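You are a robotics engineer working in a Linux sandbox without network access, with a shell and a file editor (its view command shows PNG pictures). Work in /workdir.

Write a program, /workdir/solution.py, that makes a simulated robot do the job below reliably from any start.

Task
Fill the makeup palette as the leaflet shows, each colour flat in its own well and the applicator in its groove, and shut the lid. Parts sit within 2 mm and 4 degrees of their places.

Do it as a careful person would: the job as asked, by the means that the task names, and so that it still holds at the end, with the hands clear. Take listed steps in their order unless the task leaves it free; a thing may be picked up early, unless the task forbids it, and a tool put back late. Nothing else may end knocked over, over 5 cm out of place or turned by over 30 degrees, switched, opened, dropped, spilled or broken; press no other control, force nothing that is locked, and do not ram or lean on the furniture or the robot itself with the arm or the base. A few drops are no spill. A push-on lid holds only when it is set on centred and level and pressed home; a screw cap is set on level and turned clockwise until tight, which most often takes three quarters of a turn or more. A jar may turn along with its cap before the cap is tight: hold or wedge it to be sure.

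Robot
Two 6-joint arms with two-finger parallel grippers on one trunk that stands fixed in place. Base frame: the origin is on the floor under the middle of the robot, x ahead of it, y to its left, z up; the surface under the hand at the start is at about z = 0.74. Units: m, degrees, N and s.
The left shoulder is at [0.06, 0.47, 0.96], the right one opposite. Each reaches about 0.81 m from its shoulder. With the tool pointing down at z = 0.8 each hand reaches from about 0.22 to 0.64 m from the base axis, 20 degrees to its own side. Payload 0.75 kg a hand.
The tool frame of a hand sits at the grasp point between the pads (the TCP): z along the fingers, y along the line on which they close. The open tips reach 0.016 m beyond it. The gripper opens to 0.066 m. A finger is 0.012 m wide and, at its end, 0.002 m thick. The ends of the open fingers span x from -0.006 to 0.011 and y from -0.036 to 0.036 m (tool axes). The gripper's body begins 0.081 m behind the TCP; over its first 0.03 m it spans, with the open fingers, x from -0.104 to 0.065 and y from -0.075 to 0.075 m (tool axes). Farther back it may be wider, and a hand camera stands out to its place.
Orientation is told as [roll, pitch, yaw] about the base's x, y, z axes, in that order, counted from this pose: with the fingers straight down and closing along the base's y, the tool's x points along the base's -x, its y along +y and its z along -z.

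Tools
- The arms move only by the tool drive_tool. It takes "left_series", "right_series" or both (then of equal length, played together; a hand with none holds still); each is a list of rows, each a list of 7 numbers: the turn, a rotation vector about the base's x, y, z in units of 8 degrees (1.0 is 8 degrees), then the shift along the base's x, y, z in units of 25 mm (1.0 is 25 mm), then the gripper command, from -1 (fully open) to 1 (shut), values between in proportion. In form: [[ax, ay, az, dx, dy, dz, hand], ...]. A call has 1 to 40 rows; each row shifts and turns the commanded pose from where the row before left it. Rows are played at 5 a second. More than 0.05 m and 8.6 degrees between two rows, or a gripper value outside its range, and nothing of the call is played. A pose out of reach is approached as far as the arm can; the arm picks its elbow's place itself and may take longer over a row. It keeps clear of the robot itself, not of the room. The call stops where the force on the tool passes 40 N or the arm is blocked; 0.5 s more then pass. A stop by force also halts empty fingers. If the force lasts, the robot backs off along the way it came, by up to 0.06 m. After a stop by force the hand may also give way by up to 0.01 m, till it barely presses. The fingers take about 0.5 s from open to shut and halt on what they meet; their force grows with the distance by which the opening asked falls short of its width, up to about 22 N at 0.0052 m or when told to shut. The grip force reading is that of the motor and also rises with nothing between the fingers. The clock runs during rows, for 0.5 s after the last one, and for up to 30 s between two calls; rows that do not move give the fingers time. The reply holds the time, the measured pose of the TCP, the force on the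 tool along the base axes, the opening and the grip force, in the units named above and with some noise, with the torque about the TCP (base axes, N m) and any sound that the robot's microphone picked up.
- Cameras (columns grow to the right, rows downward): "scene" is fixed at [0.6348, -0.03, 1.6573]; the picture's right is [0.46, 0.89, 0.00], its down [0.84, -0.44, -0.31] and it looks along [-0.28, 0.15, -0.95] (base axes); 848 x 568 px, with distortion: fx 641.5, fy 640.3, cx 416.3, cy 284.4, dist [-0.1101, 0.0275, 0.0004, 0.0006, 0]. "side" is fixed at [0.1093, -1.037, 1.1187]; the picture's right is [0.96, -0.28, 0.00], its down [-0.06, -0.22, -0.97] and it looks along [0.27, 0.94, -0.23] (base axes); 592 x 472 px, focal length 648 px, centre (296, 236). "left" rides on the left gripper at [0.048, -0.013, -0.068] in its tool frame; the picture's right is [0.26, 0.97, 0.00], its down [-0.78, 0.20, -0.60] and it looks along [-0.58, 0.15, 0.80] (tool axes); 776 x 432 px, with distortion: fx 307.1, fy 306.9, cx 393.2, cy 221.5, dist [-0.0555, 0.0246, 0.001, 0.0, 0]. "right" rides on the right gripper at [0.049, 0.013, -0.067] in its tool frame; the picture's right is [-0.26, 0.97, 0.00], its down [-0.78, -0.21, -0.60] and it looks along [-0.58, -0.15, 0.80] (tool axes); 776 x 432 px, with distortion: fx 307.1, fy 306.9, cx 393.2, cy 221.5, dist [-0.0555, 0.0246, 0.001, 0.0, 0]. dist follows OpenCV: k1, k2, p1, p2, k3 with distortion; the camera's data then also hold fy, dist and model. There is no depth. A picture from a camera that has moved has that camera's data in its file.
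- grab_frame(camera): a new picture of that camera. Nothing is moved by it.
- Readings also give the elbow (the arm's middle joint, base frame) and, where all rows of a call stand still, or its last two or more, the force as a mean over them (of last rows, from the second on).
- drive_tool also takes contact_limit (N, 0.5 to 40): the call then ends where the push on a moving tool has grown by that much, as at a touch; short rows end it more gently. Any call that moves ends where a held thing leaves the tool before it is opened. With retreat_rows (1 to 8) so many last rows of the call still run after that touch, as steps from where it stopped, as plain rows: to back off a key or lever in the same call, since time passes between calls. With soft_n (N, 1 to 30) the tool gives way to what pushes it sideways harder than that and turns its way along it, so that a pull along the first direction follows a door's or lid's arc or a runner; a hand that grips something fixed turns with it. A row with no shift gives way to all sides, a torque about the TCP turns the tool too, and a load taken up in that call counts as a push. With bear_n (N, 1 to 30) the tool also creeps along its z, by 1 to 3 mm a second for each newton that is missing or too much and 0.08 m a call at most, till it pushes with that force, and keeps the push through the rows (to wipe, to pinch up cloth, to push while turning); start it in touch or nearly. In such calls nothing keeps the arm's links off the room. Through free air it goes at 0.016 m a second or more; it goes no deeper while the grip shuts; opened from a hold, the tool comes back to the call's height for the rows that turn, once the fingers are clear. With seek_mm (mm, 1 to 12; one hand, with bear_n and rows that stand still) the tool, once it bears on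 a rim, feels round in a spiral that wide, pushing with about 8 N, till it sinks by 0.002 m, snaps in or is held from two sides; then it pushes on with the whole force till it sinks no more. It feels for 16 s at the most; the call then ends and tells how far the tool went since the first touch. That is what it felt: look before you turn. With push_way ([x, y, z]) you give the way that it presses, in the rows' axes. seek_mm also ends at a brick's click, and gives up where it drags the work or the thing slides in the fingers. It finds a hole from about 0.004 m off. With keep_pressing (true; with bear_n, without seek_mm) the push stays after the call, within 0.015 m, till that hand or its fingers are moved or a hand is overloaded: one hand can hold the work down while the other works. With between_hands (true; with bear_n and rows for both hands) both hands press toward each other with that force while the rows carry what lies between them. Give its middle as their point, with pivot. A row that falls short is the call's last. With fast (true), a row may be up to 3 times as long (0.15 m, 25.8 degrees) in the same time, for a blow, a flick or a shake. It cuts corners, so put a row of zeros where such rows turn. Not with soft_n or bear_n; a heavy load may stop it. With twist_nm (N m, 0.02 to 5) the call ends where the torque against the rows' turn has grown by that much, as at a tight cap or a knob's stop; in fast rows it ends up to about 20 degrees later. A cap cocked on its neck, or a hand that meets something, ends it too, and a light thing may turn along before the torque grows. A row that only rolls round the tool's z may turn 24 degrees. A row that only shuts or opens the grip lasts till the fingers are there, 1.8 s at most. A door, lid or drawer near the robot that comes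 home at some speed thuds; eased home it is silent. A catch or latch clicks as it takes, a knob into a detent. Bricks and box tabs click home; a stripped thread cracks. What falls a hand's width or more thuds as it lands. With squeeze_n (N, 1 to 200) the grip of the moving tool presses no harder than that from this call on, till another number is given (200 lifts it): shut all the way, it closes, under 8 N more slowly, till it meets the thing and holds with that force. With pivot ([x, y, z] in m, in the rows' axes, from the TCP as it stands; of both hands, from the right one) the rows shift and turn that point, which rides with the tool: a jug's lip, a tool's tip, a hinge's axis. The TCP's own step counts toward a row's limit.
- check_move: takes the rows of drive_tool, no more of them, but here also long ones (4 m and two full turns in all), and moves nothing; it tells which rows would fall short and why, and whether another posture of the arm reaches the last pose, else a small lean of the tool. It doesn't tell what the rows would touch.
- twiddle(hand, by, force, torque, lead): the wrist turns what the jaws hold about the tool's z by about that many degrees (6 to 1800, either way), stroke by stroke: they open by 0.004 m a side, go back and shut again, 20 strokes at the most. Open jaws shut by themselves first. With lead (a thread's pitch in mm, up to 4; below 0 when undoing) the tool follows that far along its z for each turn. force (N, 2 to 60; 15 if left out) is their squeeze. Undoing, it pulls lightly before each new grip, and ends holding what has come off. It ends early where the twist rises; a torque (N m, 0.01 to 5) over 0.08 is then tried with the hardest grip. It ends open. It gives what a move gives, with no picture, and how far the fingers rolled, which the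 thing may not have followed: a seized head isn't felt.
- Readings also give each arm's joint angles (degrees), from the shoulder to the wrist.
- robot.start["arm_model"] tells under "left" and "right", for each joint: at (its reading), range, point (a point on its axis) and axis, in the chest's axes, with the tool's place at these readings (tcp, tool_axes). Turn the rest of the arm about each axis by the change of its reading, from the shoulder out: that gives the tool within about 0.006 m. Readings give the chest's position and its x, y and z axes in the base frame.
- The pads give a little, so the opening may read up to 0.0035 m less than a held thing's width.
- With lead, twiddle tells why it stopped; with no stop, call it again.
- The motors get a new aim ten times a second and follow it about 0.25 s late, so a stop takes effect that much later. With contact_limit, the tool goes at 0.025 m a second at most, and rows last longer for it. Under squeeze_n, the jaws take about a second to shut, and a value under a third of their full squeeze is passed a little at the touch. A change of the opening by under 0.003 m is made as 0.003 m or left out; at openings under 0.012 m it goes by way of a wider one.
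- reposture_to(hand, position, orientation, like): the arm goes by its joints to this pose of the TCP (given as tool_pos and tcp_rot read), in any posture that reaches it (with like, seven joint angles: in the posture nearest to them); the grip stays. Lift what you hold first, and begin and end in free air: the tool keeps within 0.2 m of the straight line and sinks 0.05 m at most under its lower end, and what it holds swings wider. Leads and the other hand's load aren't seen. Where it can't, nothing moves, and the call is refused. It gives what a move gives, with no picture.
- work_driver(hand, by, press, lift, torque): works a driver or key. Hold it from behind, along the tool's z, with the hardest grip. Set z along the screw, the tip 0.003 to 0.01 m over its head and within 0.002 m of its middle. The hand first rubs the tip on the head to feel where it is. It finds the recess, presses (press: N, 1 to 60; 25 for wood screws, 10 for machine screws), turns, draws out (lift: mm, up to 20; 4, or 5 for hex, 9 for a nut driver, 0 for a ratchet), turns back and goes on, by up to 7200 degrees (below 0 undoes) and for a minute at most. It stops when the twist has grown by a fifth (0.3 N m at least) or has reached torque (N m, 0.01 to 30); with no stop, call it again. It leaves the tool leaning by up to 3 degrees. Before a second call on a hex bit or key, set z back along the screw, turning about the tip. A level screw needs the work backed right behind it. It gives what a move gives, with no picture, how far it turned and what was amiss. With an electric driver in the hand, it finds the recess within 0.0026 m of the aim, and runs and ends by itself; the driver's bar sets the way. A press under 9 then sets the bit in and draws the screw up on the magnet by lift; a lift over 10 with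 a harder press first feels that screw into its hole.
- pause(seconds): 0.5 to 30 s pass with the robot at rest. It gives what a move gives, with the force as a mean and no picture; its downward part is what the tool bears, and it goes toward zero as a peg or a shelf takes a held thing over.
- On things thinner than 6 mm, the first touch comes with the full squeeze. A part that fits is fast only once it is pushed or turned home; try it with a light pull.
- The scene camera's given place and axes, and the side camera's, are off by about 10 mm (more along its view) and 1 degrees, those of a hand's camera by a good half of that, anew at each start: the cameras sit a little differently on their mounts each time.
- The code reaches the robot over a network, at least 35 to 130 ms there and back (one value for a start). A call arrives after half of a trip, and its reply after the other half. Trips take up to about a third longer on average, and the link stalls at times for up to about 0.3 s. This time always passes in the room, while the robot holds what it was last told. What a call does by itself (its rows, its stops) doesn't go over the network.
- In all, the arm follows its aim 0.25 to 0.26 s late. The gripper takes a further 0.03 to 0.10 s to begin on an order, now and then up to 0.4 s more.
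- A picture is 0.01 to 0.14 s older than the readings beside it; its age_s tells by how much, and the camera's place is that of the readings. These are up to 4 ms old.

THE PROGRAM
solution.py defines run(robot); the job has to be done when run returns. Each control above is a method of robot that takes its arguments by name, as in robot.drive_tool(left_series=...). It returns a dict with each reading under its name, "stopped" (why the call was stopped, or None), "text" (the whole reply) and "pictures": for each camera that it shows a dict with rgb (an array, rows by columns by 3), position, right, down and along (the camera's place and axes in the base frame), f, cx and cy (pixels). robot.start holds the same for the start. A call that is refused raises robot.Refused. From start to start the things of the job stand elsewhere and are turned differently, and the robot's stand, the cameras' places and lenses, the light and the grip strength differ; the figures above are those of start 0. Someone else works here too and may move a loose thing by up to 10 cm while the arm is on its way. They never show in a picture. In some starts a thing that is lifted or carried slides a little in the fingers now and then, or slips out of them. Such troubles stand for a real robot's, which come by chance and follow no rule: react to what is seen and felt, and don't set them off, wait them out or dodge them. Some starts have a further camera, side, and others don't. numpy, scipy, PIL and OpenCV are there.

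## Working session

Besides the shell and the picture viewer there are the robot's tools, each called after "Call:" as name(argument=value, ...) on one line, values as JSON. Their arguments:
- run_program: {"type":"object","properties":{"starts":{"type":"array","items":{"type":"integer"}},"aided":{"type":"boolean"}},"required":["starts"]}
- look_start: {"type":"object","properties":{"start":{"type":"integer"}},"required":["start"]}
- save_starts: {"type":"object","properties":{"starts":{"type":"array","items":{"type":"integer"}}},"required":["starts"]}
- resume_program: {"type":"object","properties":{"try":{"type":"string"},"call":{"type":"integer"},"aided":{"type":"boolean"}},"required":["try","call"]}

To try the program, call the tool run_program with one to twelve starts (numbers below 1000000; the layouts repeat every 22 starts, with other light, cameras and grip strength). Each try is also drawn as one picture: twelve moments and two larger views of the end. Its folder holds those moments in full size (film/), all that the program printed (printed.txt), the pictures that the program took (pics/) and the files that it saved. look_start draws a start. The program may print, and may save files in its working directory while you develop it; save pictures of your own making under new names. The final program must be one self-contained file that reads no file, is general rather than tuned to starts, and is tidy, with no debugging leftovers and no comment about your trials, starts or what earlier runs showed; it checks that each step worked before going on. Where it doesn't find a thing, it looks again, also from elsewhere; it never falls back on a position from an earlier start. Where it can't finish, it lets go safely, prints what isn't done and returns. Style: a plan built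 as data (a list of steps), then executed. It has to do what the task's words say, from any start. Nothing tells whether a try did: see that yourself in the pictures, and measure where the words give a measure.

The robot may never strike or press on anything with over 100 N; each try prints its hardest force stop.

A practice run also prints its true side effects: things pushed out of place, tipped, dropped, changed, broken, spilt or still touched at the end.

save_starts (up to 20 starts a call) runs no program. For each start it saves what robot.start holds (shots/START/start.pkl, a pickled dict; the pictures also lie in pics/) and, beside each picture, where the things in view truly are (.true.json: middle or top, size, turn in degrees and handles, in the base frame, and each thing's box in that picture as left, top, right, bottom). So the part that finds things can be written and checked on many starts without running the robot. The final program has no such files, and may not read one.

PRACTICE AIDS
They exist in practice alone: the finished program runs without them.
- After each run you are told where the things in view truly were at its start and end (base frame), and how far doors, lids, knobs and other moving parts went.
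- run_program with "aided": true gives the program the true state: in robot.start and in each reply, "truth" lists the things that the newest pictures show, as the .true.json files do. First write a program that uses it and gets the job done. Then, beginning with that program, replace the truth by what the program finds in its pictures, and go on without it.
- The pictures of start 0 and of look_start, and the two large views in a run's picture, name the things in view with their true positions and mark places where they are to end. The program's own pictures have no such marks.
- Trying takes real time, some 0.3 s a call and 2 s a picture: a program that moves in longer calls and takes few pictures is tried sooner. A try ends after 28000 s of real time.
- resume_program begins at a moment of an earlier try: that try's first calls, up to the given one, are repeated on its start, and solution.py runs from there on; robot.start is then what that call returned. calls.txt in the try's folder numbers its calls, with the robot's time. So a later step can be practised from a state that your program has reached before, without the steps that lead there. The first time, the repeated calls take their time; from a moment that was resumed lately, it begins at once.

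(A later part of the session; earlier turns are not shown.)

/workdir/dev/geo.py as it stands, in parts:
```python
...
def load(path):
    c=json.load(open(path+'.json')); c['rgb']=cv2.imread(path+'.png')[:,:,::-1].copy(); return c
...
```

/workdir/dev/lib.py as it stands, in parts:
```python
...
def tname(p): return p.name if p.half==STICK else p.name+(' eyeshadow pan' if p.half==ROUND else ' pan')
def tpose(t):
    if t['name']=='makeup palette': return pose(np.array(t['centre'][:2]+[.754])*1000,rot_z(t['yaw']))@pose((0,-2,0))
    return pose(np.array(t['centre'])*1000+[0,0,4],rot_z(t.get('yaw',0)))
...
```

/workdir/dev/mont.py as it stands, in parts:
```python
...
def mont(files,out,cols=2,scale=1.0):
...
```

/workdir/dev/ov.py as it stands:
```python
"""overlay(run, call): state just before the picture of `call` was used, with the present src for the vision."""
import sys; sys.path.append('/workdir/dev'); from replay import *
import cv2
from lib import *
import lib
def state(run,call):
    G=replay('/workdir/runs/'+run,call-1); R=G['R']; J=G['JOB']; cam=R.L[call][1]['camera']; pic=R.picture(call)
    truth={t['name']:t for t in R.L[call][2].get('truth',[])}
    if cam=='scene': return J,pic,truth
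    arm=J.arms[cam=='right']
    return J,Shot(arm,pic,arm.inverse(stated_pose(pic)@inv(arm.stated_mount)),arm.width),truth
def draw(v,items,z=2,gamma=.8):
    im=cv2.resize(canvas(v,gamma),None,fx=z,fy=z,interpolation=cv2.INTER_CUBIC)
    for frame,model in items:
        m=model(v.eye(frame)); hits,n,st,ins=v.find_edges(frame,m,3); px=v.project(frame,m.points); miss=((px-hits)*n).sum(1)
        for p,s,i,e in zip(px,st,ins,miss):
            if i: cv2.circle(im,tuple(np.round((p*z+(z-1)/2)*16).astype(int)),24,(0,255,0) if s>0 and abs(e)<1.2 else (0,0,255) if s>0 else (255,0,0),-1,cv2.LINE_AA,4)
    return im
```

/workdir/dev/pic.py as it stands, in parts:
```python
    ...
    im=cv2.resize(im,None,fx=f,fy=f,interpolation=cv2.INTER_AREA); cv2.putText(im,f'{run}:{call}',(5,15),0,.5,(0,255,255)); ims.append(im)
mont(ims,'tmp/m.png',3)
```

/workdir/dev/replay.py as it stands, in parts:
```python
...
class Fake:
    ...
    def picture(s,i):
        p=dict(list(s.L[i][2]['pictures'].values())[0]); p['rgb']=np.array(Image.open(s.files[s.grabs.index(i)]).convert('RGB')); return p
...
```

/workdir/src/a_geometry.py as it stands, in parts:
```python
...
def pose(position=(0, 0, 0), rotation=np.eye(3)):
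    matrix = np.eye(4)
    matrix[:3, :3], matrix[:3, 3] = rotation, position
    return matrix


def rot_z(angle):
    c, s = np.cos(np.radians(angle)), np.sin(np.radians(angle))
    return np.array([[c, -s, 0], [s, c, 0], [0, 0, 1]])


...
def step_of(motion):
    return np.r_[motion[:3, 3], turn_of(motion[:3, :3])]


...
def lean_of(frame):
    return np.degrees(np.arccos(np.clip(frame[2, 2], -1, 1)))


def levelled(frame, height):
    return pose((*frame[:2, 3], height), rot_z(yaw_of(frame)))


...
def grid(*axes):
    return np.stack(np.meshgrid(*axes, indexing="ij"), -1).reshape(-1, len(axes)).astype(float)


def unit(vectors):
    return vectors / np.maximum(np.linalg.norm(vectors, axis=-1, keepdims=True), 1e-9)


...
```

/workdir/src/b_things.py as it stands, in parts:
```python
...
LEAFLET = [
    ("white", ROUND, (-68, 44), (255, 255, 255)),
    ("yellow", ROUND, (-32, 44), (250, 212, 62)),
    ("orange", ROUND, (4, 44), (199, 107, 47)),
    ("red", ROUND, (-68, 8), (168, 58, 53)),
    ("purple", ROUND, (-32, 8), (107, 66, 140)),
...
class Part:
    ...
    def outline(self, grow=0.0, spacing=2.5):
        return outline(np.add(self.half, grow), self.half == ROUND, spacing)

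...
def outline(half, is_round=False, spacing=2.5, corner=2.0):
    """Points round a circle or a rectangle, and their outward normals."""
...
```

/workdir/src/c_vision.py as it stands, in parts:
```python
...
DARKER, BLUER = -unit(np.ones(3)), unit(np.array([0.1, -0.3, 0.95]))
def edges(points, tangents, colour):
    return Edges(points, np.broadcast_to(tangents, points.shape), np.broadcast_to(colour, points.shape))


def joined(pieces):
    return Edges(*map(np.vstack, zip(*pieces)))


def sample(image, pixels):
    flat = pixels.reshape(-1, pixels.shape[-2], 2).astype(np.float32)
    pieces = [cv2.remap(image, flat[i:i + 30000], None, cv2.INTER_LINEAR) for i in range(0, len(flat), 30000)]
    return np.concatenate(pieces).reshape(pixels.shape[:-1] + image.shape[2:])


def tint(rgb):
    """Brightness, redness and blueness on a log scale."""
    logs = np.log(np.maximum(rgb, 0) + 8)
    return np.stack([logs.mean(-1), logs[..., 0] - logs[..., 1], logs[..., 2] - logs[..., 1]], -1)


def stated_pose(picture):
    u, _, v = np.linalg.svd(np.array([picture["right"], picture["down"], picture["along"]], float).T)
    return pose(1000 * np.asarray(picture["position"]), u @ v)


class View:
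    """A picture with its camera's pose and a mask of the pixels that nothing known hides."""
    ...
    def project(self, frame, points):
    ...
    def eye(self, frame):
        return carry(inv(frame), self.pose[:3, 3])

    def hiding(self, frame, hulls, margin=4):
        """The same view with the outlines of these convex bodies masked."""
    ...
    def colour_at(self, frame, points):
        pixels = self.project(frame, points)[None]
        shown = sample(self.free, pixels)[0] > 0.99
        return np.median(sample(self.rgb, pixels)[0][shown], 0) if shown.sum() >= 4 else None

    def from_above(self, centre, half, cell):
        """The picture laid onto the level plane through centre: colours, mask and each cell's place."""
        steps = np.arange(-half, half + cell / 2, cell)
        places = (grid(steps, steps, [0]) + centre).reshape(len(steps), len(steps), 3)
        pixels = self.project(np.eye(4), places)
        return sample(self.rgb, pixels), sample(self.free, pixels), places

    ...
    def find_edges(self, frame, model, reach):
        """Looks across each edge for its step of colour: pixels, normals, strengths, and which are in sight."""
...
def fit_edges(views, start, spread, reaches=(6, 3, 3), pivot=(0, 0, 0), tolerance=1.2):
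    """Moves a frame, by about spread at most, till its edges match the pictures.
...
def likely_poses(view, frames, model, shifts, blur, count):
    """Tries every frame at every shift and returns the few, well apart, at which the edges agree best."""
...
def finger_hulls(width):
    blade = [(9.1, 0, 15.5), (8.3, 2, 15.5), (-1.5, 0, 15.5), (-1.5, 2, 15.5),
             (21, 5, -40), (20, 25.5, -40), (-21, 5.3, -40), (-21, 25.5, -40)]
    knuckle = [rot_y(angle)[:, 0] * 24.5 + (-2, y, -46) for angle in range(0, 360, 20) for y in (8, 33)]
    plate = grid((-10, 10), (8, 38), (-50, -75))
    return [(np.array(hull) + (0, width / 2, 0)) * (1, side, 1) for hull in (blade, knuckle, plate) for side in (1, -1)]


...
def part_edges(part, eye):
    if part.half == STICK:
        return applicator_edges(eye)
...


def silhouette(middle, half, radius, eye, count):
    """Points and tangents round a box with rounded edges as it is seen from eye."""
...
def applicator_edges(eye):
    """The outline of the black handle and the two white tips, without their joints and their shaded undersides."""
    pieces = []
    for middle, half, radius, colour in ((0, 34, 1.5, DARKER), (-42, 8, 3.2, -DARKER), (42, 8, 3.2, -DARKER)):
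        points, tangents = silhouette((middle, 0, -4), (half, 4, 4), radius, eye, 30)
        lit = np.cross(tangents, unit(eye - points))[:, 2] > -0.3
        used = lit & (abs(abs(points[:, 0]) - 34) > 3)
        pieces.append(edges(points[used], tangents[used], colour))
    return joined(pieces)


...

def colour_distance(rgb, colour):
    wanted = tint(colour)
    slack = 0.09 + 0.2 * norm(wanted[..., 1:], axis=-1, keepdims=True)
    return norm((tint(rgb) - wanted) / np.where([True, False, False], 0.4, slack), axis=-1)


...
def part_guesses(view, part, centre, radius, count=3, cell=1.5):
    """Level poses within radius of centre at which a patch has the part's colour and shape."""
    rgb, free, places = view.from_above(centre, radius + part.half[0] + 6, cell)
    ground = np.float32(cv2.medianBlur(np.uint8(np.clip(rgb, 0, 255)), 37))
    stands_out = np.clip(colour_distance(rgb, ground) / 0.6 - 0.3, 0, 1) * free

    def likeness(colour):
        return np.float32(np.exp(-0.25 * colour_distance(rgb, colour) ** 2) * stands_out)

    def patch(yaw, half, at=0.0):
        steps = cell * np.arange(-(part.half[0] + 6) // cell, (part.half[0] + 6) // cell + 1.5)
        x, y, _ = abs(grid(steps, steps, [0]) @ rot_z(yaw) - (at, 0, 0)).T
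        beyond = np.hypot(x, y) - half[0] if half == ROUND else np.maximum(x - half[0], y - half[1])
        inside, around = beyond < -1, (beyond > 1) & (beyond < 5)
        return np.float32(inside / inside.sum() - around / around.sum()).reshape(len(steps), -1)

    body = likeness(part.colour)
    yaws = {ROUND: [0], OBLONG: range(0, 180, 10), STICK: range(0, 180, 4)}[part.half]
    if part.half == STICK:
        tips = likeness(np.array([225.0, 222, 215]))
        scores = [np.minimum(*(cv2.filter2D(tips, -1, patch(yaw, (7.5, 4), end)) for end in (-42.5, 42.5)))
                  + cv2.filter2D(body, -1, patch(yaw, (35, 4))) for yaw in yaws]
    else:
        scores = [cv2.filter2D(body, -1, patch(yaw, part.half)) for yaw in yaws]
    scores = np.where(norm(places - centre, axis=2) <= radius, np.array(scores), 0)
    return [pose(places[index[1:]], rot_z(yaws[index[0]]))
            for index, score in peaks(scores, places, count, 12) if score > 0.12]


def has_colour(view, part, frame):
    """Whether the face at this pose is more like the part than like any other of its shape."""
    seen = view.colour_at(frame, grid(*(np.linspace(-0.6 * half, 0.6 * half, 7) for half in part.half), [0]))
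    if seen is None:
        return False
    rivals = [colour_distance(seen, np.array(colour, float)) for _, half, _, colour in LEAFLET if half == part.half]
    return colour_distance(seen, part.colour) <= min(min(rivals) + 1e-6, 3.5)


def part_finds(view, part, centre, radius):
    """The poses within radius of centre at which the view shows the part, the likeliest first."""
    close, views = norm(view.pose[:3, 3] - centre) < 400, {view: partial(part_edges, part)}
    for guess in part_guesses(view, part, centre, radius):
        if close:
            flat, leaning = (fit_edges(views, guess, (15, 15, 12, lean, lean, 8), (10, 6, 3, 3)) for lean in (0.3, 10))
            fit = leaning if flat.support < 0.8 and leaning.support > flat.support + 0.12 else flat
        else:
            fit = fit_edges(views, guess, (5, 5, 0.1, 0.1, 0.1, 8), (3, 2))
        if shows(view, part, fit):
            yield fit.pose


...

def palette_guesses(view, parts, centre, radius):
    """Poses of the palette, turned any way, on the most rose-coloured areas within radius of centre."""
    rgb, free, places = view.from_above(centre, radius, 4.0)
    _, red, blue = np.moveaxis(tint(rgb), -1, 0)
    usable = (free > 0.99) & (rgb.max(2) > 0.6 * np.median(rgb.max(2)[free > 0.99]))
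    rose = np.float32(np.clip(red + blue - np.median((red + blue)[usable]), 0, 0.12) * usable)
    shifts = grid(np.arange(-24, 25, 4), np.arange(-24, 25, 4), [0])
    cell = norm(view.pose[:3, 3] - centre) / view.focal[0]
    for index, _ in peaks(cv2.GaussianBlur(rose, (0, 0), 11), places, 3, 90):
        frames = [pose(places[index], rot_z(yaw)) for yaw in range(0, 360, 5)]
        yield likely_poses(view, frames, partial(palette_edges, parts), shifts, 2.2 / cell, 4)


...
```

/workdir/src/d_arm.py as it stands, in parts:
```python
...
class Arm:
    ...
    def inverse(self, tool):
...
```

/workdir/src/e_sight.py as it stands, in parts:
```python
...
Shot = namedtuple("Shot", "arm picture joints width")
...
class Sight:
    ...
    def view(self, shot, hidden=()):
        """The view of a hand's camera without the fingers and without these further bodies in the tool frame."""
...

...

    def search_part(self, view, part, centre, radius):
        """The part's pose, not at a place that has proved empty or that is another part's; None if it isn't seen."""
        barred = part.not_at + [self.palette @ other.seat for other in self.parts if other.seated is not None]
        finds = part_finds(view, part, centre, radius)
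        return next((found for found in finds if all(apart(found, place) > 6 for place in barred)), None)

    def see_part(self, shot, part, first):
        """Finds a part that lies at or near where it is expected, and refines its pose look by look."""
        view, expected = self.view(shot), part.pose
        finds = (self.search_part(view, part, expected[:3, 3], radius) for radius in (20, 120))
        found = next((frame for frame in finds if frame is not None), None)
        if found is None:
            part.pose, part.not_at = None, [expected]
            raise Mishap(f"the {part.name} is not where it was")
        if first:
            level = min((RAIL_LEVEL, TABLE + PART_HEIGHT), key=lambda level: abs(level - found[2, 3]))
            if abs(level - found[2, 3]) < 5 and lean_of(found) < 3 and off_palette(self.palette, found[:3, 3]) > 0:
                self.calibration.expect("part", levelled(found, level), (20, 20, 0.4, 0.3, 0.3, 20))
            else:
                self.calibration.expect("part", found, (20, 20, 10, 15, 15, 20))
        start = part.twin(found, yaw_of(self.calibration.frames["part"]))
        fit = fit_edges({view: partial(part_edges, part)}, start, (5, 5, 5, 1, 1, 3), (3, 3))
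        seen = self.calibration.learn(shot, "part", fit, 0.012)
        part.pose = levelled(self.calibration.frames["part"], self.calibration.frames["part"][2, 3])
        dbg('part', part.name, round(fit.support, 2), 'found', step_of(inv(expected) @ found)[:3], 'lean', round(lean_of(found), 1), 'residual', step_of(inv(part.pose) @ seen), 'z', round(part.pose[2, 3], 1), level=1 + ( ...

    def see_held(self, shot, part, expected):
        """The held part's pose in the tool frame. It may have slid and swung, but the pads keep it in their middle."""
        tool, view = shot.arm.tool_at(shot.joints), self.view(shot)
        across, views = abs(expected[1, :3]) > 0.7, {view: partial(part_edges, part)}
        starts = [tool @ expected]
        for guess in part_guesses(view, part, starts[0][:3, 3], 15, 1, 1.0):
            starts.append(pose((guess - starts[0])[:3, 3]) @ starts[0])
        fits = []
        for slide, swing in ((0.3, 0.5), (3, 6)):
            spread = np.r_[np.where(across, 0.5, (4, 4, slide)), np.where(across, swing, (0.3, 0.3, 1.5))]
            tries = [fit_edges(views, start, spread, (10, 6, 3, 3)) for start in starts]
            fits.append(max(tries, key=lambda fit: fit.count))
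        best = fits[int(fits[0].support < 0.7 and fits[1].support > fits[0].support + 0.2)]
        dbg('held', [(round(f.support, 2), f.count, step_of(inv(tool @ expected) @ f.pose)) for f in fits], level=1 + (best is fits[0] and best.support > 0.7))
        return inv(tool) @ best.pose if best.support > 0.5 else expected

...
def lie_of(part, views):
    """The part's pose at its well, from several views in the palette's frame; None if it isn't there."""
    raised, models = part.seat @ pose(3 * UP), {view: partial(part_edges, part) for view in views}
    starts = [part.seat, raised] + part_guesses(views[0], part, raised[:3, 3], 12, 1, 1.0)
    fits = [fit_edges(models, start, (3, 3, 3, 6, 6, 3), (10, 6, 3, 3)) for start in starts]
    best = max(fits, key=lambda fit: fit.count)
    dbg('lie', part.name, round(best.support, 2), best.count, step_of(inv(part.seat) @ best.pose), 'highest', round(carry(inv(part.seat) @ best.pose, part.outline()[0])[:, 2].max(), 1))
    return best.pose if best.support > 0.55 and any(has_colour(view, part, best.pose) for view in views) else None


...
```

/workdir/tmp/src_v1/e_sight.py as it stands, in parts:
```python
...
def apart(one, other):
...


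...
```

```bash
cd /workdir; cat > dev/ds.py <<'E'
exec(open('/workdir/dev/lib.py').read())
from replay import Fake
PARTS=[Part(*r) for r in LEAFLET]
def shots(runs,step=1):
    """yields run, call, view, state, {part name: true pose in the program's frame}"""
    for run in runs:
        R=Fake('/workdir/runs/'+run,0); S=pickle.load(open(f'/workdir/runs/{run}/states.pkl','rb')); T={}
        for i,e in enumerate(R.L):
            for t in e[2].get('truth',[]) or []: T[t['name']]=t
            if i in S and S[i]['gain'] is not None and i>32 and i%step==0:
                s=S[i]; v=View(R.picture(i),s['camera'],s['gain']).hiding(s['tool'],finger_hulls(s['width']))
                M=levelled(s['palette'],754)@inv(tpose(T['makeup palette']))
                yield run,i,v,s,{p.name:M@tpose(T[tname(p)]) for p in PARTS if tname(p) in T}
def shown(v,p,T): return sample(v.free,v.project(T,p.outline(1)[0])[None]).mean()
RUNS=['014_start0','014_start1','014_start4','012_start0','012_start2']
E
cat > dev/y1.py <<'E'
exec(open('/workdir/dev/ds.py').read())
out=[]
for run,i,v,s,T in shots(RUNS):
    for p in PARTS:
        if p.name in T and shown(v,p,T[p.name])>.85 and norm((T[p.name]-s['tool'])[:2,3])<70 and abs(T[p.name][2,3]-764)<1:
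            t=T[p.name]; views={v:partial(part_edges,p)}
            f=max((fit_edges(views,t@pose((a,b,0)),(5,5,2,.3,.3,3),(10,6,3,3)) for a,b in ((0,0),(3,0),(-3,0),(0,3),(0,-3))),key=lambda f:f.count)
            c=v.colour_at(f.pose,grid(*(np.linspace(-.6*h,.6*h,7) for h in p.half),[0])); g=v.colour_at(f.pose,p.outline(6)[0])
            rgb,free,_=v.from_above(f.pose[:3,3],26,.65)
            if c is not None and g is not None: out.append(dict(run=run,call=i,name=p.name,pose=f.pose,support=f.support,colour=c,ground=g,off=(f.pose-t)[:3,3],crop=np.uint8(np.clip(rgb,0,255)),d=norm((t-s['tool'])[:2,3])))
pickle.dump(out,open('tmp/ds.pkl','wb'))
for p in PARTS:
    o=[e for e in out if e['name']==p.name]; d=np.array([tint(e['colour'])-tint(p.colour) for e in o])
    print('%-12s'%p.name,len(o),'sup',np.percentile([e['support'] for e in o],[0,5,25]),'b',np.percentile(d[:,0],[0,5,50,100]),'r',np.percentile(d[:,1],[0,50,100]),'bl',np.percentile(d[:,2],[0,50,100]),'vs ground',np.percentile([tint(e['colour'])[0]-tint(e['ground'])[0] for e in o],[0,100]),tint(p.colour))
E
python3 dev/y1.py
```

```text
white        120 sup [0.85 0.97 1.  ] b [-0.84 -0.68 -0.33  0.1 ] r [-0.02  0.    0.08] bl [-0.12 -0.07  0.03] vs ground [0.11 1.05] [5.57 0.   0.  ]
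yellow       85 sup [1. 1. 1.] b [-1.02 -0.87 -0.28  0.14] r [-0.09  0.01  0.08] bl [-0.18 -0.04  0.15] vs ground [-0.45  0.3 ] [ 5.07  0.16 -1.15]
orange       87 sup [1. 1. 1.] b [-0.77 -0.62 -0.25  0.13] r [-0.02  0.02  0.08] bl [-0.14 -0.01  0.05] vs ground [-0.51  0.23] [ 4.69  0.59 -0.74]
red          67 sup [1. 1. 1.] b [-0.91 -0.76 -0.14  0.19] r [0.02 0.09 0.13] bl [-0.07  0.01  0.04] vs ground [-0.9  -0.06] [ 4.49  0.98 -0.08]
purple       98 sup [1. 1. 1.] b [-0.74 -0.57 -0.26  0.15] r [-0.03  0.01  0.06] bl [-0.08 -0.    0.05] vs ground [-0.49  0.25] [4.68 0.44 0.69]
blue         96 sup [1. 1. 1.] b [-0.76 -0.56 -0.14  0.19] r [-0.01  0.02  0.13] bl [-0.04  0.02  0.08] vs ground [-0.6   0.31] [ 4.63 -0.45  0.55]
green        98 sup [1. 1. 1.] b [-0.98 -0.58 -0.16  0.11] r [-0.03  0.01  0.12] bl [-0.08  0.    0.04] vs ground [-0.92  0.06] [ 4.66 -0.69 -0.57]
brown        80 sup [0.97 1.   1.  ] b [-0.75 -0.58 -0.23  0.11] r [-0.04 -0.01  0.06] bl [-0.1  -0.04  0.03] vs ground [-0.97 -0.02] [ 4.21  0.31 -0.26]
black        125 sup [0.97 1.   1.  ] b [-0.64 -0.47 -0.12  0.12] r [-0.01  0.01  0.08] bl [-0.08 -0.01  0.02] vs ground [-0.92 -0.25] [4.08 0.   0.  ]
highlighter  65 sup [0.86 0.97 1.  ] b [-0.47 -0.39 -0.2   0.23] r [-0.07  0.02  0.05] bl [-0.1  -0.07  0.01] vs ground [0.26 0.8 ] [ 5.49  0.04 -0.17]
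blusher      67 sup [0.26 1.   1.  ] b [-0.92 -0.68 -0.27  0.18] r [-0.28  0.16  0.24] bl [-0.45  0.02  0.07] vs ground [-0.27  0.51] [5.36 0.4  0.18]
bronzer      40 sup [0.05 0.96 1.  ] b [-0.67 -0.5  -0.22 -0.07] r [-0.45 -0.01 -0.  ] bl [-0.01  0.02  0.42] vs ground [-0.47  0.1 ] [ 4.74  0.4  -0.44]
applicator   27 sup [0.34 0.64 0.67] b [-0.27 -0.21 -0.03  0.59] r [-0.06  0.01  0.03] bl [-0.02  0.01  0.03] vs ground [-0.77 -0.05] [4.06 0.   0.  ]
```

```bash
cd /workdir; cat > dev/y2.py <<'E'
exec(open('/workdir/dev/ds.py').read())
exec(open('/workdir/dev/ov.py').read().split('import lib')[1].split("    return J,Shot(arm,pic,arm.inverse(stated_pose(pic)@inv(arm.stated_mount)),arm.width),truth")[1])
ims=[]; p=PARTS[12]
for run,i,v,s,T in shots(RUNS):
    if p.name in T and shown(v,p,T[p.name])>.5 and norm((T[p.name]-s['tool'])[:2,3])<25:
        t=T[p.name]; views={v:partial(part_edges,p)}
        f=max((fit_edges(views,t@pose((a,b,0)),(5,5,2,.3,.3,3),(10,6,3,3)) for a,b in ((0,0),(3,0),(-3,0),(0,3),(0,-3))),key=lambda f:f.count)
        print(run,i,round(f.support,2),f.count,step_of(inv(t)@f.pose))
        im=draw(v,[(f.pose,partial(part_edges,p))],2); c=(v.project(f.pose,np.zeros((1,3)))[0]*2).astype(int)
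        im=np.pad(im,((300,300),(300,300),(0,0)))[c[1]:c[1]+600,c[0]+150:c[0]+450].copy(); cv2.putText(im,f'{run}:{i}',(5,15),0,.5,(0,255,255)); ims.append(im)
mont(ims[::max(1,len(ims)//5)][:5],'tmp/m.png',5)
E
python3 dev/y2.py
```

```text
014_start0 576 0.68 45 [-1.05 -1.23 -1.63 -0.1  -0.01 -0.02]
014_start0 578 0.65 43 [-3.24 -1.71 -6.25 -0.1  -0.04 -0.04]
014_start0 583 0.71 47 [-1.57 -1.17 -1.61 -0.1   0.01 -0.06]
014_start0 585 0.64 42 [-1.4  -0.95 -1.35 -0.11 -0.01 -0.06]
014_start0 590 0.7 46 [-1.49 -0.91 -1.4  -0.11  0.01 -0.01]
014_start0 592 0.64 42 [-1.38 -1.12 -1.4  -0.11  0.02 -0.02]
014_start0 597 0.68 45 [-1.39 -1.27 -1.48 -0.1  -0.02  0.  ]
014_start0 599 0.64 42 [-1.25 -1.08 -1.32 -0.11 -0.02 -0.05]
014_start0 605 0.8 53 [-1.13 -0.52 -1.61  0.12 -0.05  0.01]
014_start0 607 0.79 52 [-1.34 -0.53 -1.45  0.14 -0.08 -0.05]
014_start0 612 0.8 53 [-0.77 -0.21 -1.55  0.12 -0.06 -0.02]
014_start0 614 0.8 53 [-1.05 -0.44 -1.46  0.13 -0.08 -0.  ]
014_start1 635 0.79 52 [-1.02  0.08 -2.01 -0.11 -0.02  0.03]
014_start1 637 0.74 49 [-0.86  0.15 -1.75 -0.12 -0.02  0.07]
014_start1 642 0.8 53 [-1.01 -0.21 -2.1  -0.11 -0.04  0.03]
014_start1 644 0.71 47 [-1.14 -0.07 -1.74 -0.11 -0.04  0.03]
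014_start1 650 0.8 53 [-1.72  0.41 -2.17  0.11  0.03 -0.07]
014_start1 652 0.82 54 [-1.71  0.27 -1.85  0.12  0.05 -0.03]
014_start1 658 0.74 49 [-0.81 -0.12 -1.59 -0.11 -0.03  0.  ]
014_start1 660 0.65 43 [-0.7   0.16 -1.35 -0.12 -0.04  0.01]
014_start1 666 0.8 53 [-1.96  0.33 -1.87  0.11  0.03 -0.03]
014_start1 668 0.79 52 [-1.78  0.35 -1.72  0.11  0.06 -0.07]
014_start1 674 0.77 51 [-0.68 -0.26 -1.53 -0.11 -0.02 -0.02]
014_start1 676 0.67 44 [-0.83  0.15 -1.38 -0.12 -0.05 -0.02]
012_start0 557 0.8 53 [-0.97 -0.13 -0.8   0.11 -0.03 -0.14]
012_start0 559 0.77 51 [-1.03 -0.34 -0.59  0.13 -0.06 -0.13]
012_start0 578 0.68 27 [ 2.75 -0.48 -0.06  0.03 -0.01  1.67]
```

View /workdir/tmp/m.png

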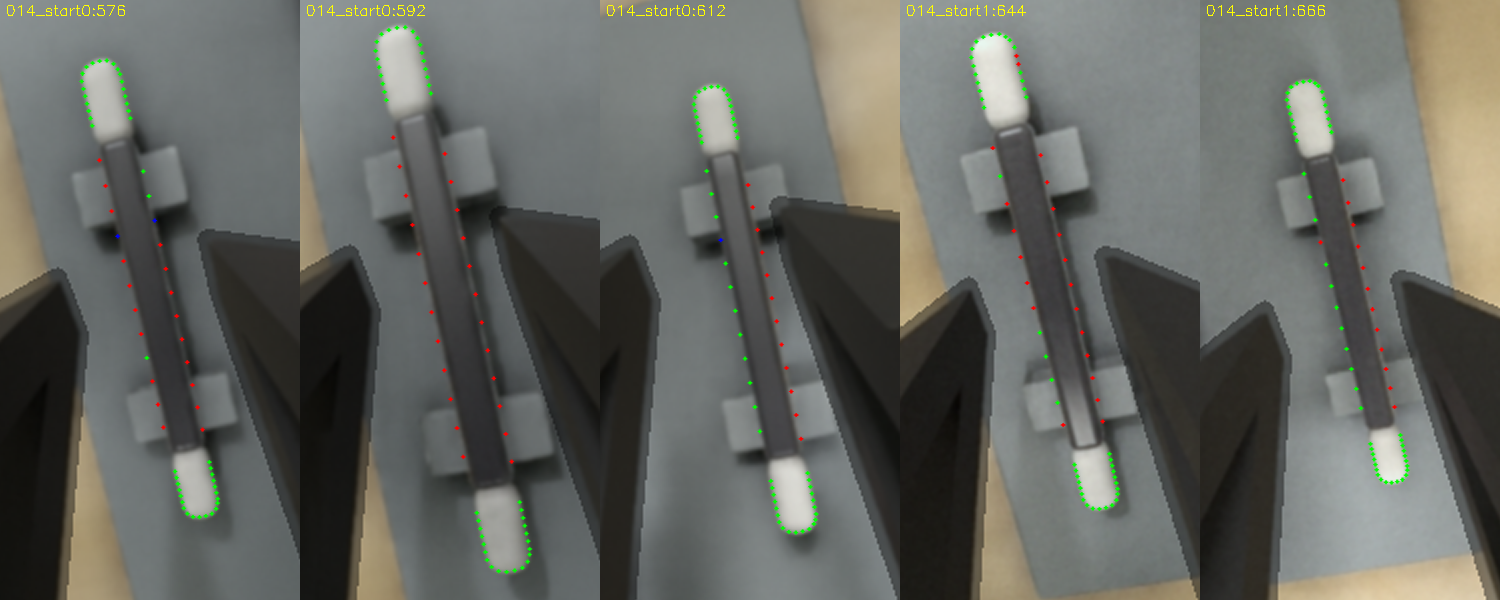

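```bash
cd /workdir; cat > dev/y3.py <<'E'
exec(open('/workdir/dev/ds.py').read())
p=PARTS[12]; D=[]
for run,i,v,s,T in shots(RUNS):
    if p.name in T and shown(v,p,T[p.name])>.5 and norm((T[p.name]-s['tool'])[:2,3])<25: D.append((v,T[p.name]@pose((-1,0,-1.5))))
def model(hw,hh,hr,tl,tw,th,tr,eye):
    pieces=[]
    for middle,half,radius,colour in ((0,(34,hw,hh),hr,DARKER),(-tl+8,(8,tw,th),tr,-DARKER),(tl-8,(8,tw,th),tr,-DARKER)):
        points,tangents=silhouette((middle,0,-4),half,radius,eye,30)
        lit=np.cross(tangents,unit(eye-points))[:,2]>-0.3
        used=lit&(abs(abs(points[:,0])-34)>3); pieces.append(edges(points[used],tangents[used],colour))
    return joined(pieces)
def score(a):
    fs=[fit_edges({v:partial(model,*a)},t,(5,5,3,.3,.3,3),(6,3,3),tolerance=.8) for v,t in D]
    return np.mean([f.support for f in fs]),np.min([f.support for f in fs]),np.mean([(f.pose-t)[2,3]-1.5 for f,(v,t) in zip(fs,D)])
for a in [(4,4,1.5,50,4,4,3.2),(3.5,4,1.5,50,4,4,3.2),(3.5,3.5,1.5,50,4,4,3.2),(3.3,3.5,1.5,50,4,4,3.2),(3,3,1,50,4,4,3.2),(3.2,4,1,50,4,4,3.2),(3.5,4,3,50,4,4,3.2),(3.3,3.5,1.5,50,3.8,4,3.2),(3.3,3.5,1.5,49.5,3.8,3.8,3.2),(3.3,3.5,1.5,50,4,4,3.9),(3.3,3.5,1.5,50,4,3.3,3.2)]: print(a,np.round(score(a),2))
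E
python3 dev/y3.py; grep -h -A3 '"applicator"' shots/0/pics/000_scene.true.json | head; python3 -c "
import json; print([t for t in json.load(open('shots/0/pics/000_scene.true.json'))['things'] if t['name']=='applicator'])"
```

```text
(4, 4, 1.5, 50, 4, 4, 3.2) [ 0.61  0.48 -1.63]
(3.5, 4, 1.5, 50, 4, 4, 3.2) [ 0.89  0.73 -1.44]
(3.5, 3.5, 1.5, 50, 4, 4, 3.2) [ 0.91  0.7  -1.37]
(3.3, 3.5, 1.5, 50, 4, 4, 3.2) [ 0.91  0.64 -1.3 ]
(3, 3, 1, 50, 4, 4, 3.2) [ 0.74  0.47 -1.29]
(3.2, 4, 1, 50, 4, 4, 3.2) [ 0.92  0.61 -1.29]
(3.5, 4, 3, 50, 4, 4, 3.2) [ 0.92  0.66 -1.32]
(3.3, 3.5, 1.5, 50, 3.8, 4, 3.2) [ 0.95  0.64 -0.85]
(3.3, 3.5, 1.5, 49.5, 3.8, 3.8, 3.2) [0.96 0.59 0.49]
(3.3, 3.5, 1.5, 50, 4, 4, 3.9) [ 0.95  0.67 -0.23]
(3.3, 3.5, 1.5, 50, 4, 3.3, 3.2) [ 0.94  0.57 -0.62]
{"time_s": 0.0, "things": [{"name": "makeup palette", "centre": [0.458, -0.007, 0.748], "size": [0.19, 0.146, 0.017], "yaw": -91.0, "tilt": 0, "foot_top_z": [0.74, 0.756], "box": [282, 296, 444, 441]}, {"name": "white eyeshadow pan", "centre": [0.465, 0.16, 0.76], "size": [0.026, 0.026, 0.008], "yaw": -90.0, "tilt": 0, "foot_top_z": [0.756, 0.764], "box": [459, 309, 478, 327]}, {"name": "yellow eyeshadow pan", "centre": [0.41, 0.16, 0.76], "size": [0.026, 0.026, 0.008], "yaw": -90.0, "tilt": 0, "foot_top_z": [0.756, 0.764], "box": [442, 276, 459, 295]}, {"name": "orange eyeshadow pan", "centre": [0.52, 0.215, 0.76], "size": [0.026, 0.026, 0.008], "yaw": -90.0, "tilt": 0, "foot_top_z": [0.756, 0.764], "box": [511, 325, 530, 343]}, {"name": "red eyeshadow pan", "centre": [0.41, 0.27, 0.76], "size": [0.026, 0.026, 0.008], "yaw": -90.0, "tilt": 0, "foot_top_z": [0.756, 0.764], "box": [506, 245, 524, 263]}, {"name": "purple eyeshadow pan", "centre": [0.52, 0.16, 0.76], "size": [0.026, 0.026, 0.008], "yaw":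 -90.0, "tilt": 0, "foot_top_z": [0.756, 0.764], "box": [478, 342, 497, 361]}, {"name": "blue eyeshadow pan", "centre": [0.465, 0.27, 0.76], "size": [0.026, 0.026, 0.008], "yaw": -90.0, "tilt": 0, "foot_top_z": [0.756, 0.764], "box": [525, 276, 543, 294]}, {"name": "green eyeshadow pan", "centre": [0.41, 0.215, 0.76], "size": [0.026, 0.026, 0.008], "yaw": -90.0, "tilt": 0, "foot_top_z": [0.756, 0.764], "box": [474, 261, 492, 278]}, {"name": "brown eyeshadow pan", "centre": [0.52, 0.27, 0.76], "size": [0.026, 0.026, 0.008], "yaw": -90.0, "tilt": 0, "foot_top_z": [0.756, 0.764], "box": [544, 307, 562, 325]}, {"name": "black eyeshadow pan", "centre": [0.465, 0.215, 0.76], "size": [0.026, 0.026, 0.008], "yaw": -90.0, "tilt": 0, "foot_top_z": [0.756, 0.764], "box": [493, 292, 511, 311]}, {"name": "highlighter pan", "centre": [0.465, -0.17, 0.76], "size": [0.044, 0.026, 0.008], "yaw": -87.0, "tilt": 0, "foot_top_z": [0.756, 0.764], "box": [240, 408, 277, 441]}, {"name": "blusher pan", "centre": [0.41, -0.17, 0.76], "size": [0.044, 0.026, 0.008], "yaw": -87.0, "tilt": 0, "foot_top_z": [0.756, 0.764], "box": [225, 374, 261, 405]}, {"name": "bronzer pan", "centre": [0.52, -0.17, 0.76], "size": [0.044, 0.026, 0.008], "yaw": -87.0, "tilt": 0, "foot_top_z": [0.756, 0.764], "box": [257, 445, 294, 477]}, {"name": "applicator", "centre": [0.465, -0.235, 0.76], "size": [0.1, 0.008, 0.008], "yaw": 0.0, "tilt": 0, "foot_top_z": [0.756, 0.763], "box": [200, 413, 233, 481]}, {"name": "palette lid", "centre": [0.563, -0.008, 0.82], "handles": [[0.59, -0.008, 0.887]], "moves": "turns", "axis": [0.01, 1.0, 0.0], "pivot": [0.528, -0.008, 0.754], "now": 112.8, "shut_open": [0.0, 115.0], "box": [323, 382, 475, 483]}, {"name": "blusher board", "centre": [0.465, -0.195, 0.748], "size": [0.13, 0.17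, 0.016], "yaw": -90.0, "tilt": 0, "foot_top_z": [0.74, 0.756], "box": [180, 360, 313, 513]}]}
[{'name': 'applicator', 'centre': [0.465, -0.235, 0.76], 'size': [0.1, 0.008, 0.008], 'yaw': 0.0, 'tilt': 0, 'foot_top_z': [0.756, 0.763], 'box': [200, 413, 233, 481]}]
```

```bash
cd /workdir; grep -h "grip" runs/012_start0/debug.txt | tail -4 | cut -c1-160; python3 - <<'E'
p='src/c_vision.py'; s=open(p).read()
s=s.replace('''    for middle, half, radius, colour in ((0, 34, 1.5, DARKER), (-42, 8, 3.2, -DARKER), (42, 8, 3.2, -DARKER)):
        points, tangents = silhouette((middle, 0, -4), (half, 4, 4), radius, eye, 30)
''','''    handle, tip = ((34, 3.4, 3.4), 1.5, DARKER), ((8, 4, 4), 3.8, -DARKER)
    for middle, (half, radius, colour) in ((0, handle), (-42, tip), (42, tip)):
        points, tangents = silhouette((middle, 0, -4), half, radius, eye, 30)
''')
s=s.replace('''def colour_distance(rgb, colour):
    wanted = tint(colour)
''','''def colour_distance(rgb, colour, shade=0.33):
    """How unlike the colours are. A thing lies anywhere between full light and deep shadow, so half shade is expected."""
    wanted = tint(colour) - (shade, 0, 0)
''')
s=s.replace("colour_distance(rgb, ground) / 0.6","colour_distance(rgb, ground, 0) / 0.6")
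s=s.replace("min(min(rivals) + 1e-6, 3.5)","min(min(rivals) + 1e-6, 2.8)")
a=s.index('def part_finds('); b=s.index('def palette_guesses(')
s=s[:a]+'''def near_guesses(view, part, expected):
    """The expected pose, and poses around it at which the edges or the colour suggest the part."""
    shifts = grid(*[np.arange(-12, 13, 1.5)] * 2, [0])
    return [expected, *likely_poses(view, [expected], partial(part_edges, part), shifts, 1.5, 2),
            *part_guesses(view, part, expected[:3, 3], 18, 1, 1.0)]


def part_finds(view, part, guesses):
    """The poses, fitted from these guesses, at which the view shows the part; the clearest first."""
    views, fits = {view: partial(part_edges, part)}, []
    for guess in guesses:
        if norm((view.pose - guess)[:3, 3]) < 400:
            flat, leaning = (fit_edges(views, guess, (15, 15, 12, lean, lean, 8), (10, 6, 3, 3)) for lean in (0.3, 10))
            fits.append(leaning if flat.support < 0.85 and leaning.support > flat.support + 0.12 else flat)
        else:
            fits.append(fit_edges(views, guess, (5, 5, 0.1, 0.1, 0.1, 8), (3, 2)))
    return [fit.pose for fit in sorted(fits, key=lambda fit: -fit.count) if shows(view, part, fit)]


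def shows(view, part, fit):
    whole = len(part_edges(part, view.eye(fit.pose)).points)
    return fit.support > 0.75 and fit.count > 0.4 * whole and has_colour(view, part, fit.pose)


'''+s[b:]
open(p,'w').write(s)
p='src/e_sight.py'; s=open(p).read()
s=s.replace('''    def search_part(self, view, part, centre, radius):
        """The part's pose, not at a place that has proved empty or that is another part's; None if it isn't seen."""
        barred = part.not_at + [self.palette @ other.seat for other in self.parts if other.seated is not None]
        finds = part_finds(view, part, centre, radius)
''','''    def search_part(self, view, part, centre, radius):
        """The part's pose, not at a place that has proved empty or that is another part's; None if it isn't seen."""
        barred = part.not_at + [self.palette @ other.seat for other in self.parts if other.seated is not None]
        finds = part_finds(view, part, part_guesses(view, part, centre, radius))
''')
s=s.replace('''        finds = (self.search_part(view, part, expected[:3, 3], radius) for radius in (20, 120))
        found = next((frame for frame in finds if frame is not None), None)
''','''        near = part_finds(view, part, near_guesses(view, part, expected))
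        found = near[0] if near else self.search_part(view, part, expected[:3, 3], 120)
''')
s=s.replace('''        starts = [tool @ expected]
        for guess in part_guesses(view, part, starts[0][:3, 3], 15, 1, 1.0):
            starts.append(pose((guess - starts[0])[:3, 3]) @ starts[0])
''','''        start = tool @ expected
        starts = [pose((guess - start)[:3, 3]) @ start for guess in near_guesses(view, part, start)]
''')
s=s.replace("starts = [part.seat, raised] + part_guesses(views[0], part, raised[:3, 3], 12, 1, 1.0)","starts = [part.seat, *near_guesses(views[0], part, raised)]")
open(p,'w').write(s)
E
cat > dev/y4.py <<'E'
exec(open('/workdir/dev/ds.py').read())
rng=np.random.default_rng(0); res={p.name:[] for p in PARTS}; fp=[]; n=0; t0=time.time()
for run,i,v,s,T in shots(sys.argv[1:]):
    for p in PARTS:
        if p.name in T and shown(v,p,T[p.name])>.7 and norm((T[p.name]-s['tool'])[:2,3])<25 and abs(T[p.name][2,3]-764)<1:
            t=T[p.name]; e=pose((*rng.normal(0,3.5,2),0))@t@pose(rotation=rot_z(rng.normal(0,2)))
            f=part_finds(v,p,near_guesses(v,p,e)); w=part_finds(v,p,part_guesses(v,p,e[:3,3]+(30,30,0),120))
            ok=lambda f: bool(f) and norm((f[0]-t)[:3,3])<5
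            res[p.name].append((ok(f),ok(w)))
            if not ok(f) or not ok(w): print(run,i,p.name,[(x-t)[:3,3] for x in f],[(x-t)[:3,3] for x in w])
            for q in (PARTS[0],PARTS[8],PARTS[rng.integers(13)]):
                if q is not p and q.name in T:
                    n+=1
                    for x in part_finds(v,q,near_guesses(v,q,e)+part_guesses(v,q,e[:3,3],120)):
                        if apart(x,T[q.name])>8: fp.append((run,i,q.name,(x-t)[:3,3]))
print({k:(len(r),*np.sum(r,0).tolist()) for k,r in res.items() if r}); print(len(fp),n,*fp,sep='\n'); print(time.time()-t0)
E
export OMP_NUM_THREADS=1 OPENBLAS_NUM_THREADS=1; (python3 dev/y4.py 014_start0 012_start0 > tmp/a.txt 2>&1 & python3 dev/y4.py 014_start1 014_start4 > tmp/b.txt 2>&1; wait); cut -c1-400 tmp/a.txt tmp/b.txt
```

```text
[438] grip 0.3 jiggle [1.1  1.24 0.67] width 42.9
[486] grip 1.1 jiggle [0.89 0.3  0.61] width 42.9
[531] grip 1.1 jiggle [0.1  0.33 0.3 ] width 42.9
[572] grip 0.3 jiggle [0.7  0.22 0.75] width 6.5
014_start0 58 blusher [array([-0.35, -0.15,  5.67]), array([-0.34, -0.16,  5.54]), array([-0.32, -0.15,  5.47]), array([-0.35, -0.18,  5.44])] [array([-0.36, -0.17,  5.58])]
014_start0 624 white [array([ 0.38, -0.65, -0.37]), array([ 0.37, -0.67, -0.24]), array([ 0.35, -0.66, -0.03])] []
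014_start0 676 blusher [array([-0.64, -0.67,  5.89]), array([-0.64, -0.65,  5.84]), array([-0.64, -0.68,  5.6 ]), array([-0.65, -0.69,  5.85])] [array([-0.63, -0.67,  5.9 ])]
{'white': (20, 20, 19), 'yellow': (16, 16, 16), 'orange': (14, 14, 14), 'red': (14, 14, 14), 'purple': (14, 14, 14), 'blue': (14, 14, 14), 'green': (15, 15, 15), 'brown': (14, 14, 14), 'black': (12, 12, 12), 'highlighter': (14, 14, 14), 'blusher': (16, 14, 14), 'bronzer': (14, 14, 14), 'applicator': (14, 14, 14)}
9
527
('014_start0', 177, 'black', array([ 41.9 , -91.74,  -4.22]))
('014_start0', 220, 'black', array([-38.03,   6.63,  -8.03]))
('014_start0', 220, 'black', array([-87.51,   6.75,  -3.75]))
('014_start0', 240, 'black', array([-36.25,   6.49,  -2.95]))
('014_start0', 293, 'black', array([-36.8 ,   6.65,  -6.91]))
('014_start0', 293, 'black', array([-36.8 ,   6.65,  -6.91]))
('014_start0', 351, 'black', array([-35.69, -44.1 ,  -5.76]))
('014_start0', 385, 'black', array([  16.01, -104.22,  -14.98]))
('014_start0', 622, 'black', array([-0.15, 40.52, 31.76]))
107.59022068977356
014_start4 71 white [array([ 0.44,  0.39, -1.04]), array([ 0.46,  0.39, -0.91]), array([ 0.42,  0.38, -1.02])] []
014_start4 464 highlighter [array([2.34, 1.05, 0.55]), array([2.34, 1.06, 0.56])] []
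014_start4 473 highlighter [array([2.28, 1.14, 0.2 ]), array([2.29, 1.14, 0.21]), array([2.29, 1.13, 0.22])] []
014_start4 491 highlighter [array([1.99, 1.21, 0.13]), array([1.99, 1.21, 0.12]), array([1.99, 1.21, 0.11])] []
{'white': (36, 36, 35), 'yellow': (24, 24, 24), 'orange': (24, 24, 24), 'red': (24, 24, 24), 'purple': (25, 25, 25), 'blue': (24, 24, 24), 'green': (24, 24, 24), 'brown': (24, 24, 24), 'black': (21, 21, 21), 'highlighter': (24, 24, 21), 'blusher': (24, 24, 24), 'bronzer': (12, 12, 12), 'applicator': (12, 12, 12)}
31
805
('014_start1', 167, 'black', array([-33.5 ,   7.39,   3.22]))
('014_start1', 191, 'black', array([-37.28,  65.04, -16.55]))
('014_start1', 261, 'black', array([-36.33,   9.8 ,  -3.3 ]))
('014_start1', 268, 'black', array([-36.31,   9.5 ,  -3.04]))
('014_start1', 284, 'black', array([-89.77,  10.38,  -6.72]))
('014_start1', 286, 'black', array([-89.87,   9.87,  -7.31]))
('014_start1', 286, 'black', array([-89.87,   9.87,  -7.31]))
('014_start1', 293, 'black', array([-36.32,   9.64,  -2.11]))
('014_start1', 293, 'black', array([-36.32,   9.64,  -2.11]))
('014_start1', 295, 'black', array([-36.03,  62.48, -10.21]))
('014_start1', 337, 'black', array([-39.37, -45.88, -12.33]))
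('014_start1', 431, 'black', array([-35.62,   9.57,  -2.49]))
('014_start1', 469, 'black', array([-33.99,   7.04,   2.6 ]))
('014_start1', 674, 'black', array([-39.5 ,  50.22,  15.1 ]))
('014_start1', 708, 'black', array([-30.75,  97.39,   9.69]))
('014_start1', 732, 'black', array([-32.79, 106.47,  -2.9 ]))
('014_start1', 732, 'black', array([-35.78,   6.81,   2.34]))
('014_start4', 50, 'black', array([-36.37,   4.33,  -3.61]))
('014_start4', 57, 'black', array([-40.08,   6.68, -15.31]))
('014_start4', 64, 'black', array([-38.43,   6.23,  -7.59]))
('014_start4', 120, 'black', array([-93.71,   7.42, -10.24]))
('014_start4', 152, 'black', array([-33.58,  51.23,  10.44]))
('014_start4', 154, 'black', array([-32.68,  49.53,  10.06]))
('014_start4', 194, 'white', array([  5.64, -27.3 ,   7.81]))
('014_start4', 215, 'black', array([-89.83,   6.39,  -6.  ]))
('014_start4', 217, 'black', array([-76.74,   5.64,   7.79]))
('014_start4', 231, 'black', array([-37.92, 110.4 ,  -8.69]))
('014_start4', 238, 'black', array([-40.45,   6.6 , -15.64]))
('014_start4', 238, 'black', array([-75.68,  -4.19,  11.04]))
('014_start4', 243, 'black', array([-91.76,   6.68,  -8.41]))
('014_start4', 514, 'black', array([ 30.34, -49.12,  11.38]))
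155.4005205631256
```

```bash
cd /workdir; cat > dev/y5.py <<'E'
exec(open('/workdir/dev/ds.py').read())
q=PARTS[8]; out=[]
for run,i,v,s,T in shots(sys.argv[1:],1):
    if q.name not in T or s['tool'][2,3]>830: continue
    c=np.r_[s['tool'][:2,3],764]
    for x in part_finds(v,q,part_guesses(v,q,c,120)):
        m=part_edges(q,v.eye(x)); hits,n,st,ins=v.find_edges(x,m,3); px=v.project(x,m.points); miss=((px-hits)*n).sum(1)
        lv=lambda g:np.log(sample(v.rgb,v.project(x,outline(np.add(q.half,g),True,2*(13+g)/13)[0])[None])[0].mean(1)+8)[:40]
        out.append(dict(true=apart(x,T[q.name])<6,support=((st>0)&(abs(miss)<1.2))[ins].mean(),strong=((st>.99)&(abs(miss)<1.2))[ins].mean(),rms=np.sqrt(np.mean(miss[ins]**2)),lean=lean_of(x),z=x[2,3],crop=np.uint8(np.clip(v.from_above(x[:3,3],22,.5)[0]*1.8,0,255)),id=(run,i)))
pickle.dump(out,open(f'tmp/blk_{sys.argv[1]}.pkl','wb'))
E
export OMP_NUM_THREADS=1 OPENBLAS_NUM_THREADS=1; (python3 dev/y5.py 014_start0 014_start4 & python3 dev/y5.py 014_start1 012_start0 012_start2; wait); python3 - <<'E'
import pickle,glob,numpy as np,sys
sys.path.append('dev'); from mont import mont
np.set_printoptions(precision=2,suppress=True)
o=sum((pickle.load(open(f,'rb')) for f in glob.glob('tmp/blk_*.pkl')),[])
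for t in (True,False):
    e=[x for x in o if x['true']==t]; print(t,len(e),*[f"\n  {k} {np.percentile([x[k] for x in e],[0,2,10,50,90,98,100])}" for k in ('support','strong','rms','lean','z')])
F=[x['crop'][:,:,::-1].copy() for x in o if not x['true']]; Tt=[x['crop'][:,:,::-1].copy() for x in sorted((x for x in o if x['true']),key=lambda x:x['strong'])]
mont(F[:32]+Tt[:16],'tmp/m.png',16)
E
```

```text
True 206 
  support [0.8 1.  1.  1.  1.  1.  1. ] 
  strong [0.8 1.  1.  1.  1.  1.  1. ] 
  rms [0.07 0.09 0.11 0.14 0.19 0.3  1.17] 
  lean [ 0.    0.    0.01  0.02  0.06  0.1  62.55] 
  z [751.93 761.37 762.34 763.55 764.83 771.52 778.86]
False 36 
  support [0.63 0.67 0.72 0.8  0.91 1.   1.  ] 
  strong [0.5  0.52 0.55 0.72 0.87 1.   1.  ] 
  rms [0.12 0.15 0.68 1.09 1.21 1.29 1.32] 
  lean [ 0.    0.    0.01  0.05 15.63 19.45 22.89] 
  z [746.87 748.14 751.41 760.14 774.45 775.77 776.05]
```

View /workdir/tmp/m.png

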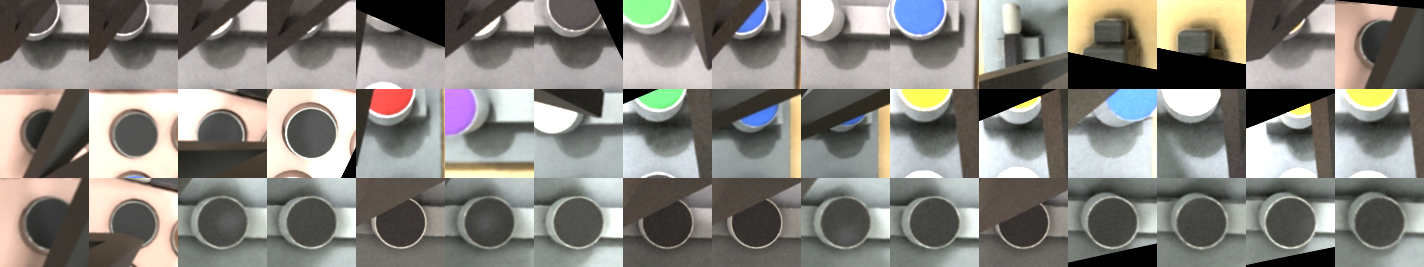

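```bash
cd /workdir; python3 - <<'E'
p='src/c_vision.py'; s=open(p).read()
s=s.replace('''            flat, leaning = (fit_edges(views, guess, (15, 15, 12, lean, lean, 8), (10, 6, 3, 3)) for lean in (0.3, 10))
''','''            flat, leaning = (fit_edges(views, guess, (15, 15, 12, lean, lean, 8), (10, 6, 3, 3), tolerance=sharp)
                             for lean in (0.3, 10))
''')
s=s.replace('''    views, fits = {view: partial(part_edges, part)}, []
    for guess in guesses:''','''    views, fits = {view: partial(part_edges, part)}, []
    sharp = 0.6 if part.name == "black" else 1.0       # the shadow of a pan looks much like the black one
    for guess in guesses:''')
open(p,'w').write(s)
E
export OMP_NUM_THREADS=1 OPENBLAS_NUM_THREADS=1; (python3 dev/y4.py 014_start0 012_start0 > tmp/a.txt 2>&1 & python3 dev/y4.py 014_start1 014_start4 > tmp/b.txt 2>&1; wait); cut -c1-100 tmp/a.txt tmp/b.txt; grep -h "^{" tmp/a.txt tmp/b.txt
```

```text
014_start0 58 blusher [array([-0.35, -0.15,  5.67]), array([-0.34, -0.16,  5.54]), array([-0.32, -0.
014_start0 624 white [array([ 0.38, -0.65, -0.37]), array([ 0.37, -0.67, -0.24]), array([ 0.35, -0.6
014_start0 676 blusher [array([-0.64, -0.67,  5.89]), array([-0.64, -0.65,  5.84]), array([-0.64, -0
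{'white': (20, 20, 19), 'yellow': (16, 16, 16), 'orange': (14, 14, 14), 'red': (14, 14, 14), 'purple
0
527
102.8713448047638
014_start4 71 white [array([ 0.44,  0.39, -1.04]), array([ 0.46,  0.39, -0.91]), array([ 0.42,  0.38
014_start4 464 highlighter [array([2.34, 1.05, 0.55]), array([2.34, 1.06, 0.56])] []
014_start4 473 highlighter [array([2.29, 1.14, 0.21]), array([2.28, 1.14, 0.2 ]), array([2.29, 1.13,
014_start4 491 highlighter [array([1.99, 1.21, 0.13]), array([1.99, 1.21, 0.12]), array([1.99, 1.21,
{'white': (36, 36, 35), 'yellow': (24, 24, 24), 'orange': (24, 24, 24), 'red': (24, 24, 24), 'purple
4
805
('014_start1', 286, 'black', array([-89.87,   9.87,  -7.31]))
('014_start1', 286, 'black', array([-89.87,   9.87,  -7.31]))
('014_start4', 120, 'black', array([-93.71,   7.42, -10.24]))
('014_start4', 217, 'black', array([-85.79,   4.  ,  -2.26]))
148.6416997909546
{'white': (20, 20, 19), 'yellow': (16, 16, 16), 'orange': (14, 14, 14), 'red': (14, 14, 14), 'purple': (14, 14, 14), 'blue': (14, 14, 14), 'green': (15, 15, 15), 'brown': (14, 14, 14), 'black': (12, 12, 12), 'highlighter': (14, 14, 14), 'blusher': (16, 14, 14), 'bronzer': (14, 14, 14), 'applicator': (14, 14, 14)}
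{'white': (36, 36, 35), 'yellow': (24, 24, 24), 'orange': (24, 24, 24), 'red': (24, 24, 24), 'purple': (25, 25, 25), 'blue': (24, 24, 24), 'green': (24, 24, 24), 'brown': (24, 24, 24), 'black': (21, 21, 21), 'highlighter': (24, 24, 21), 'blusher': (24, 24, 24), 'bronzer': (12, 12, 12), 'applicator': (12, 12, 12)}
```

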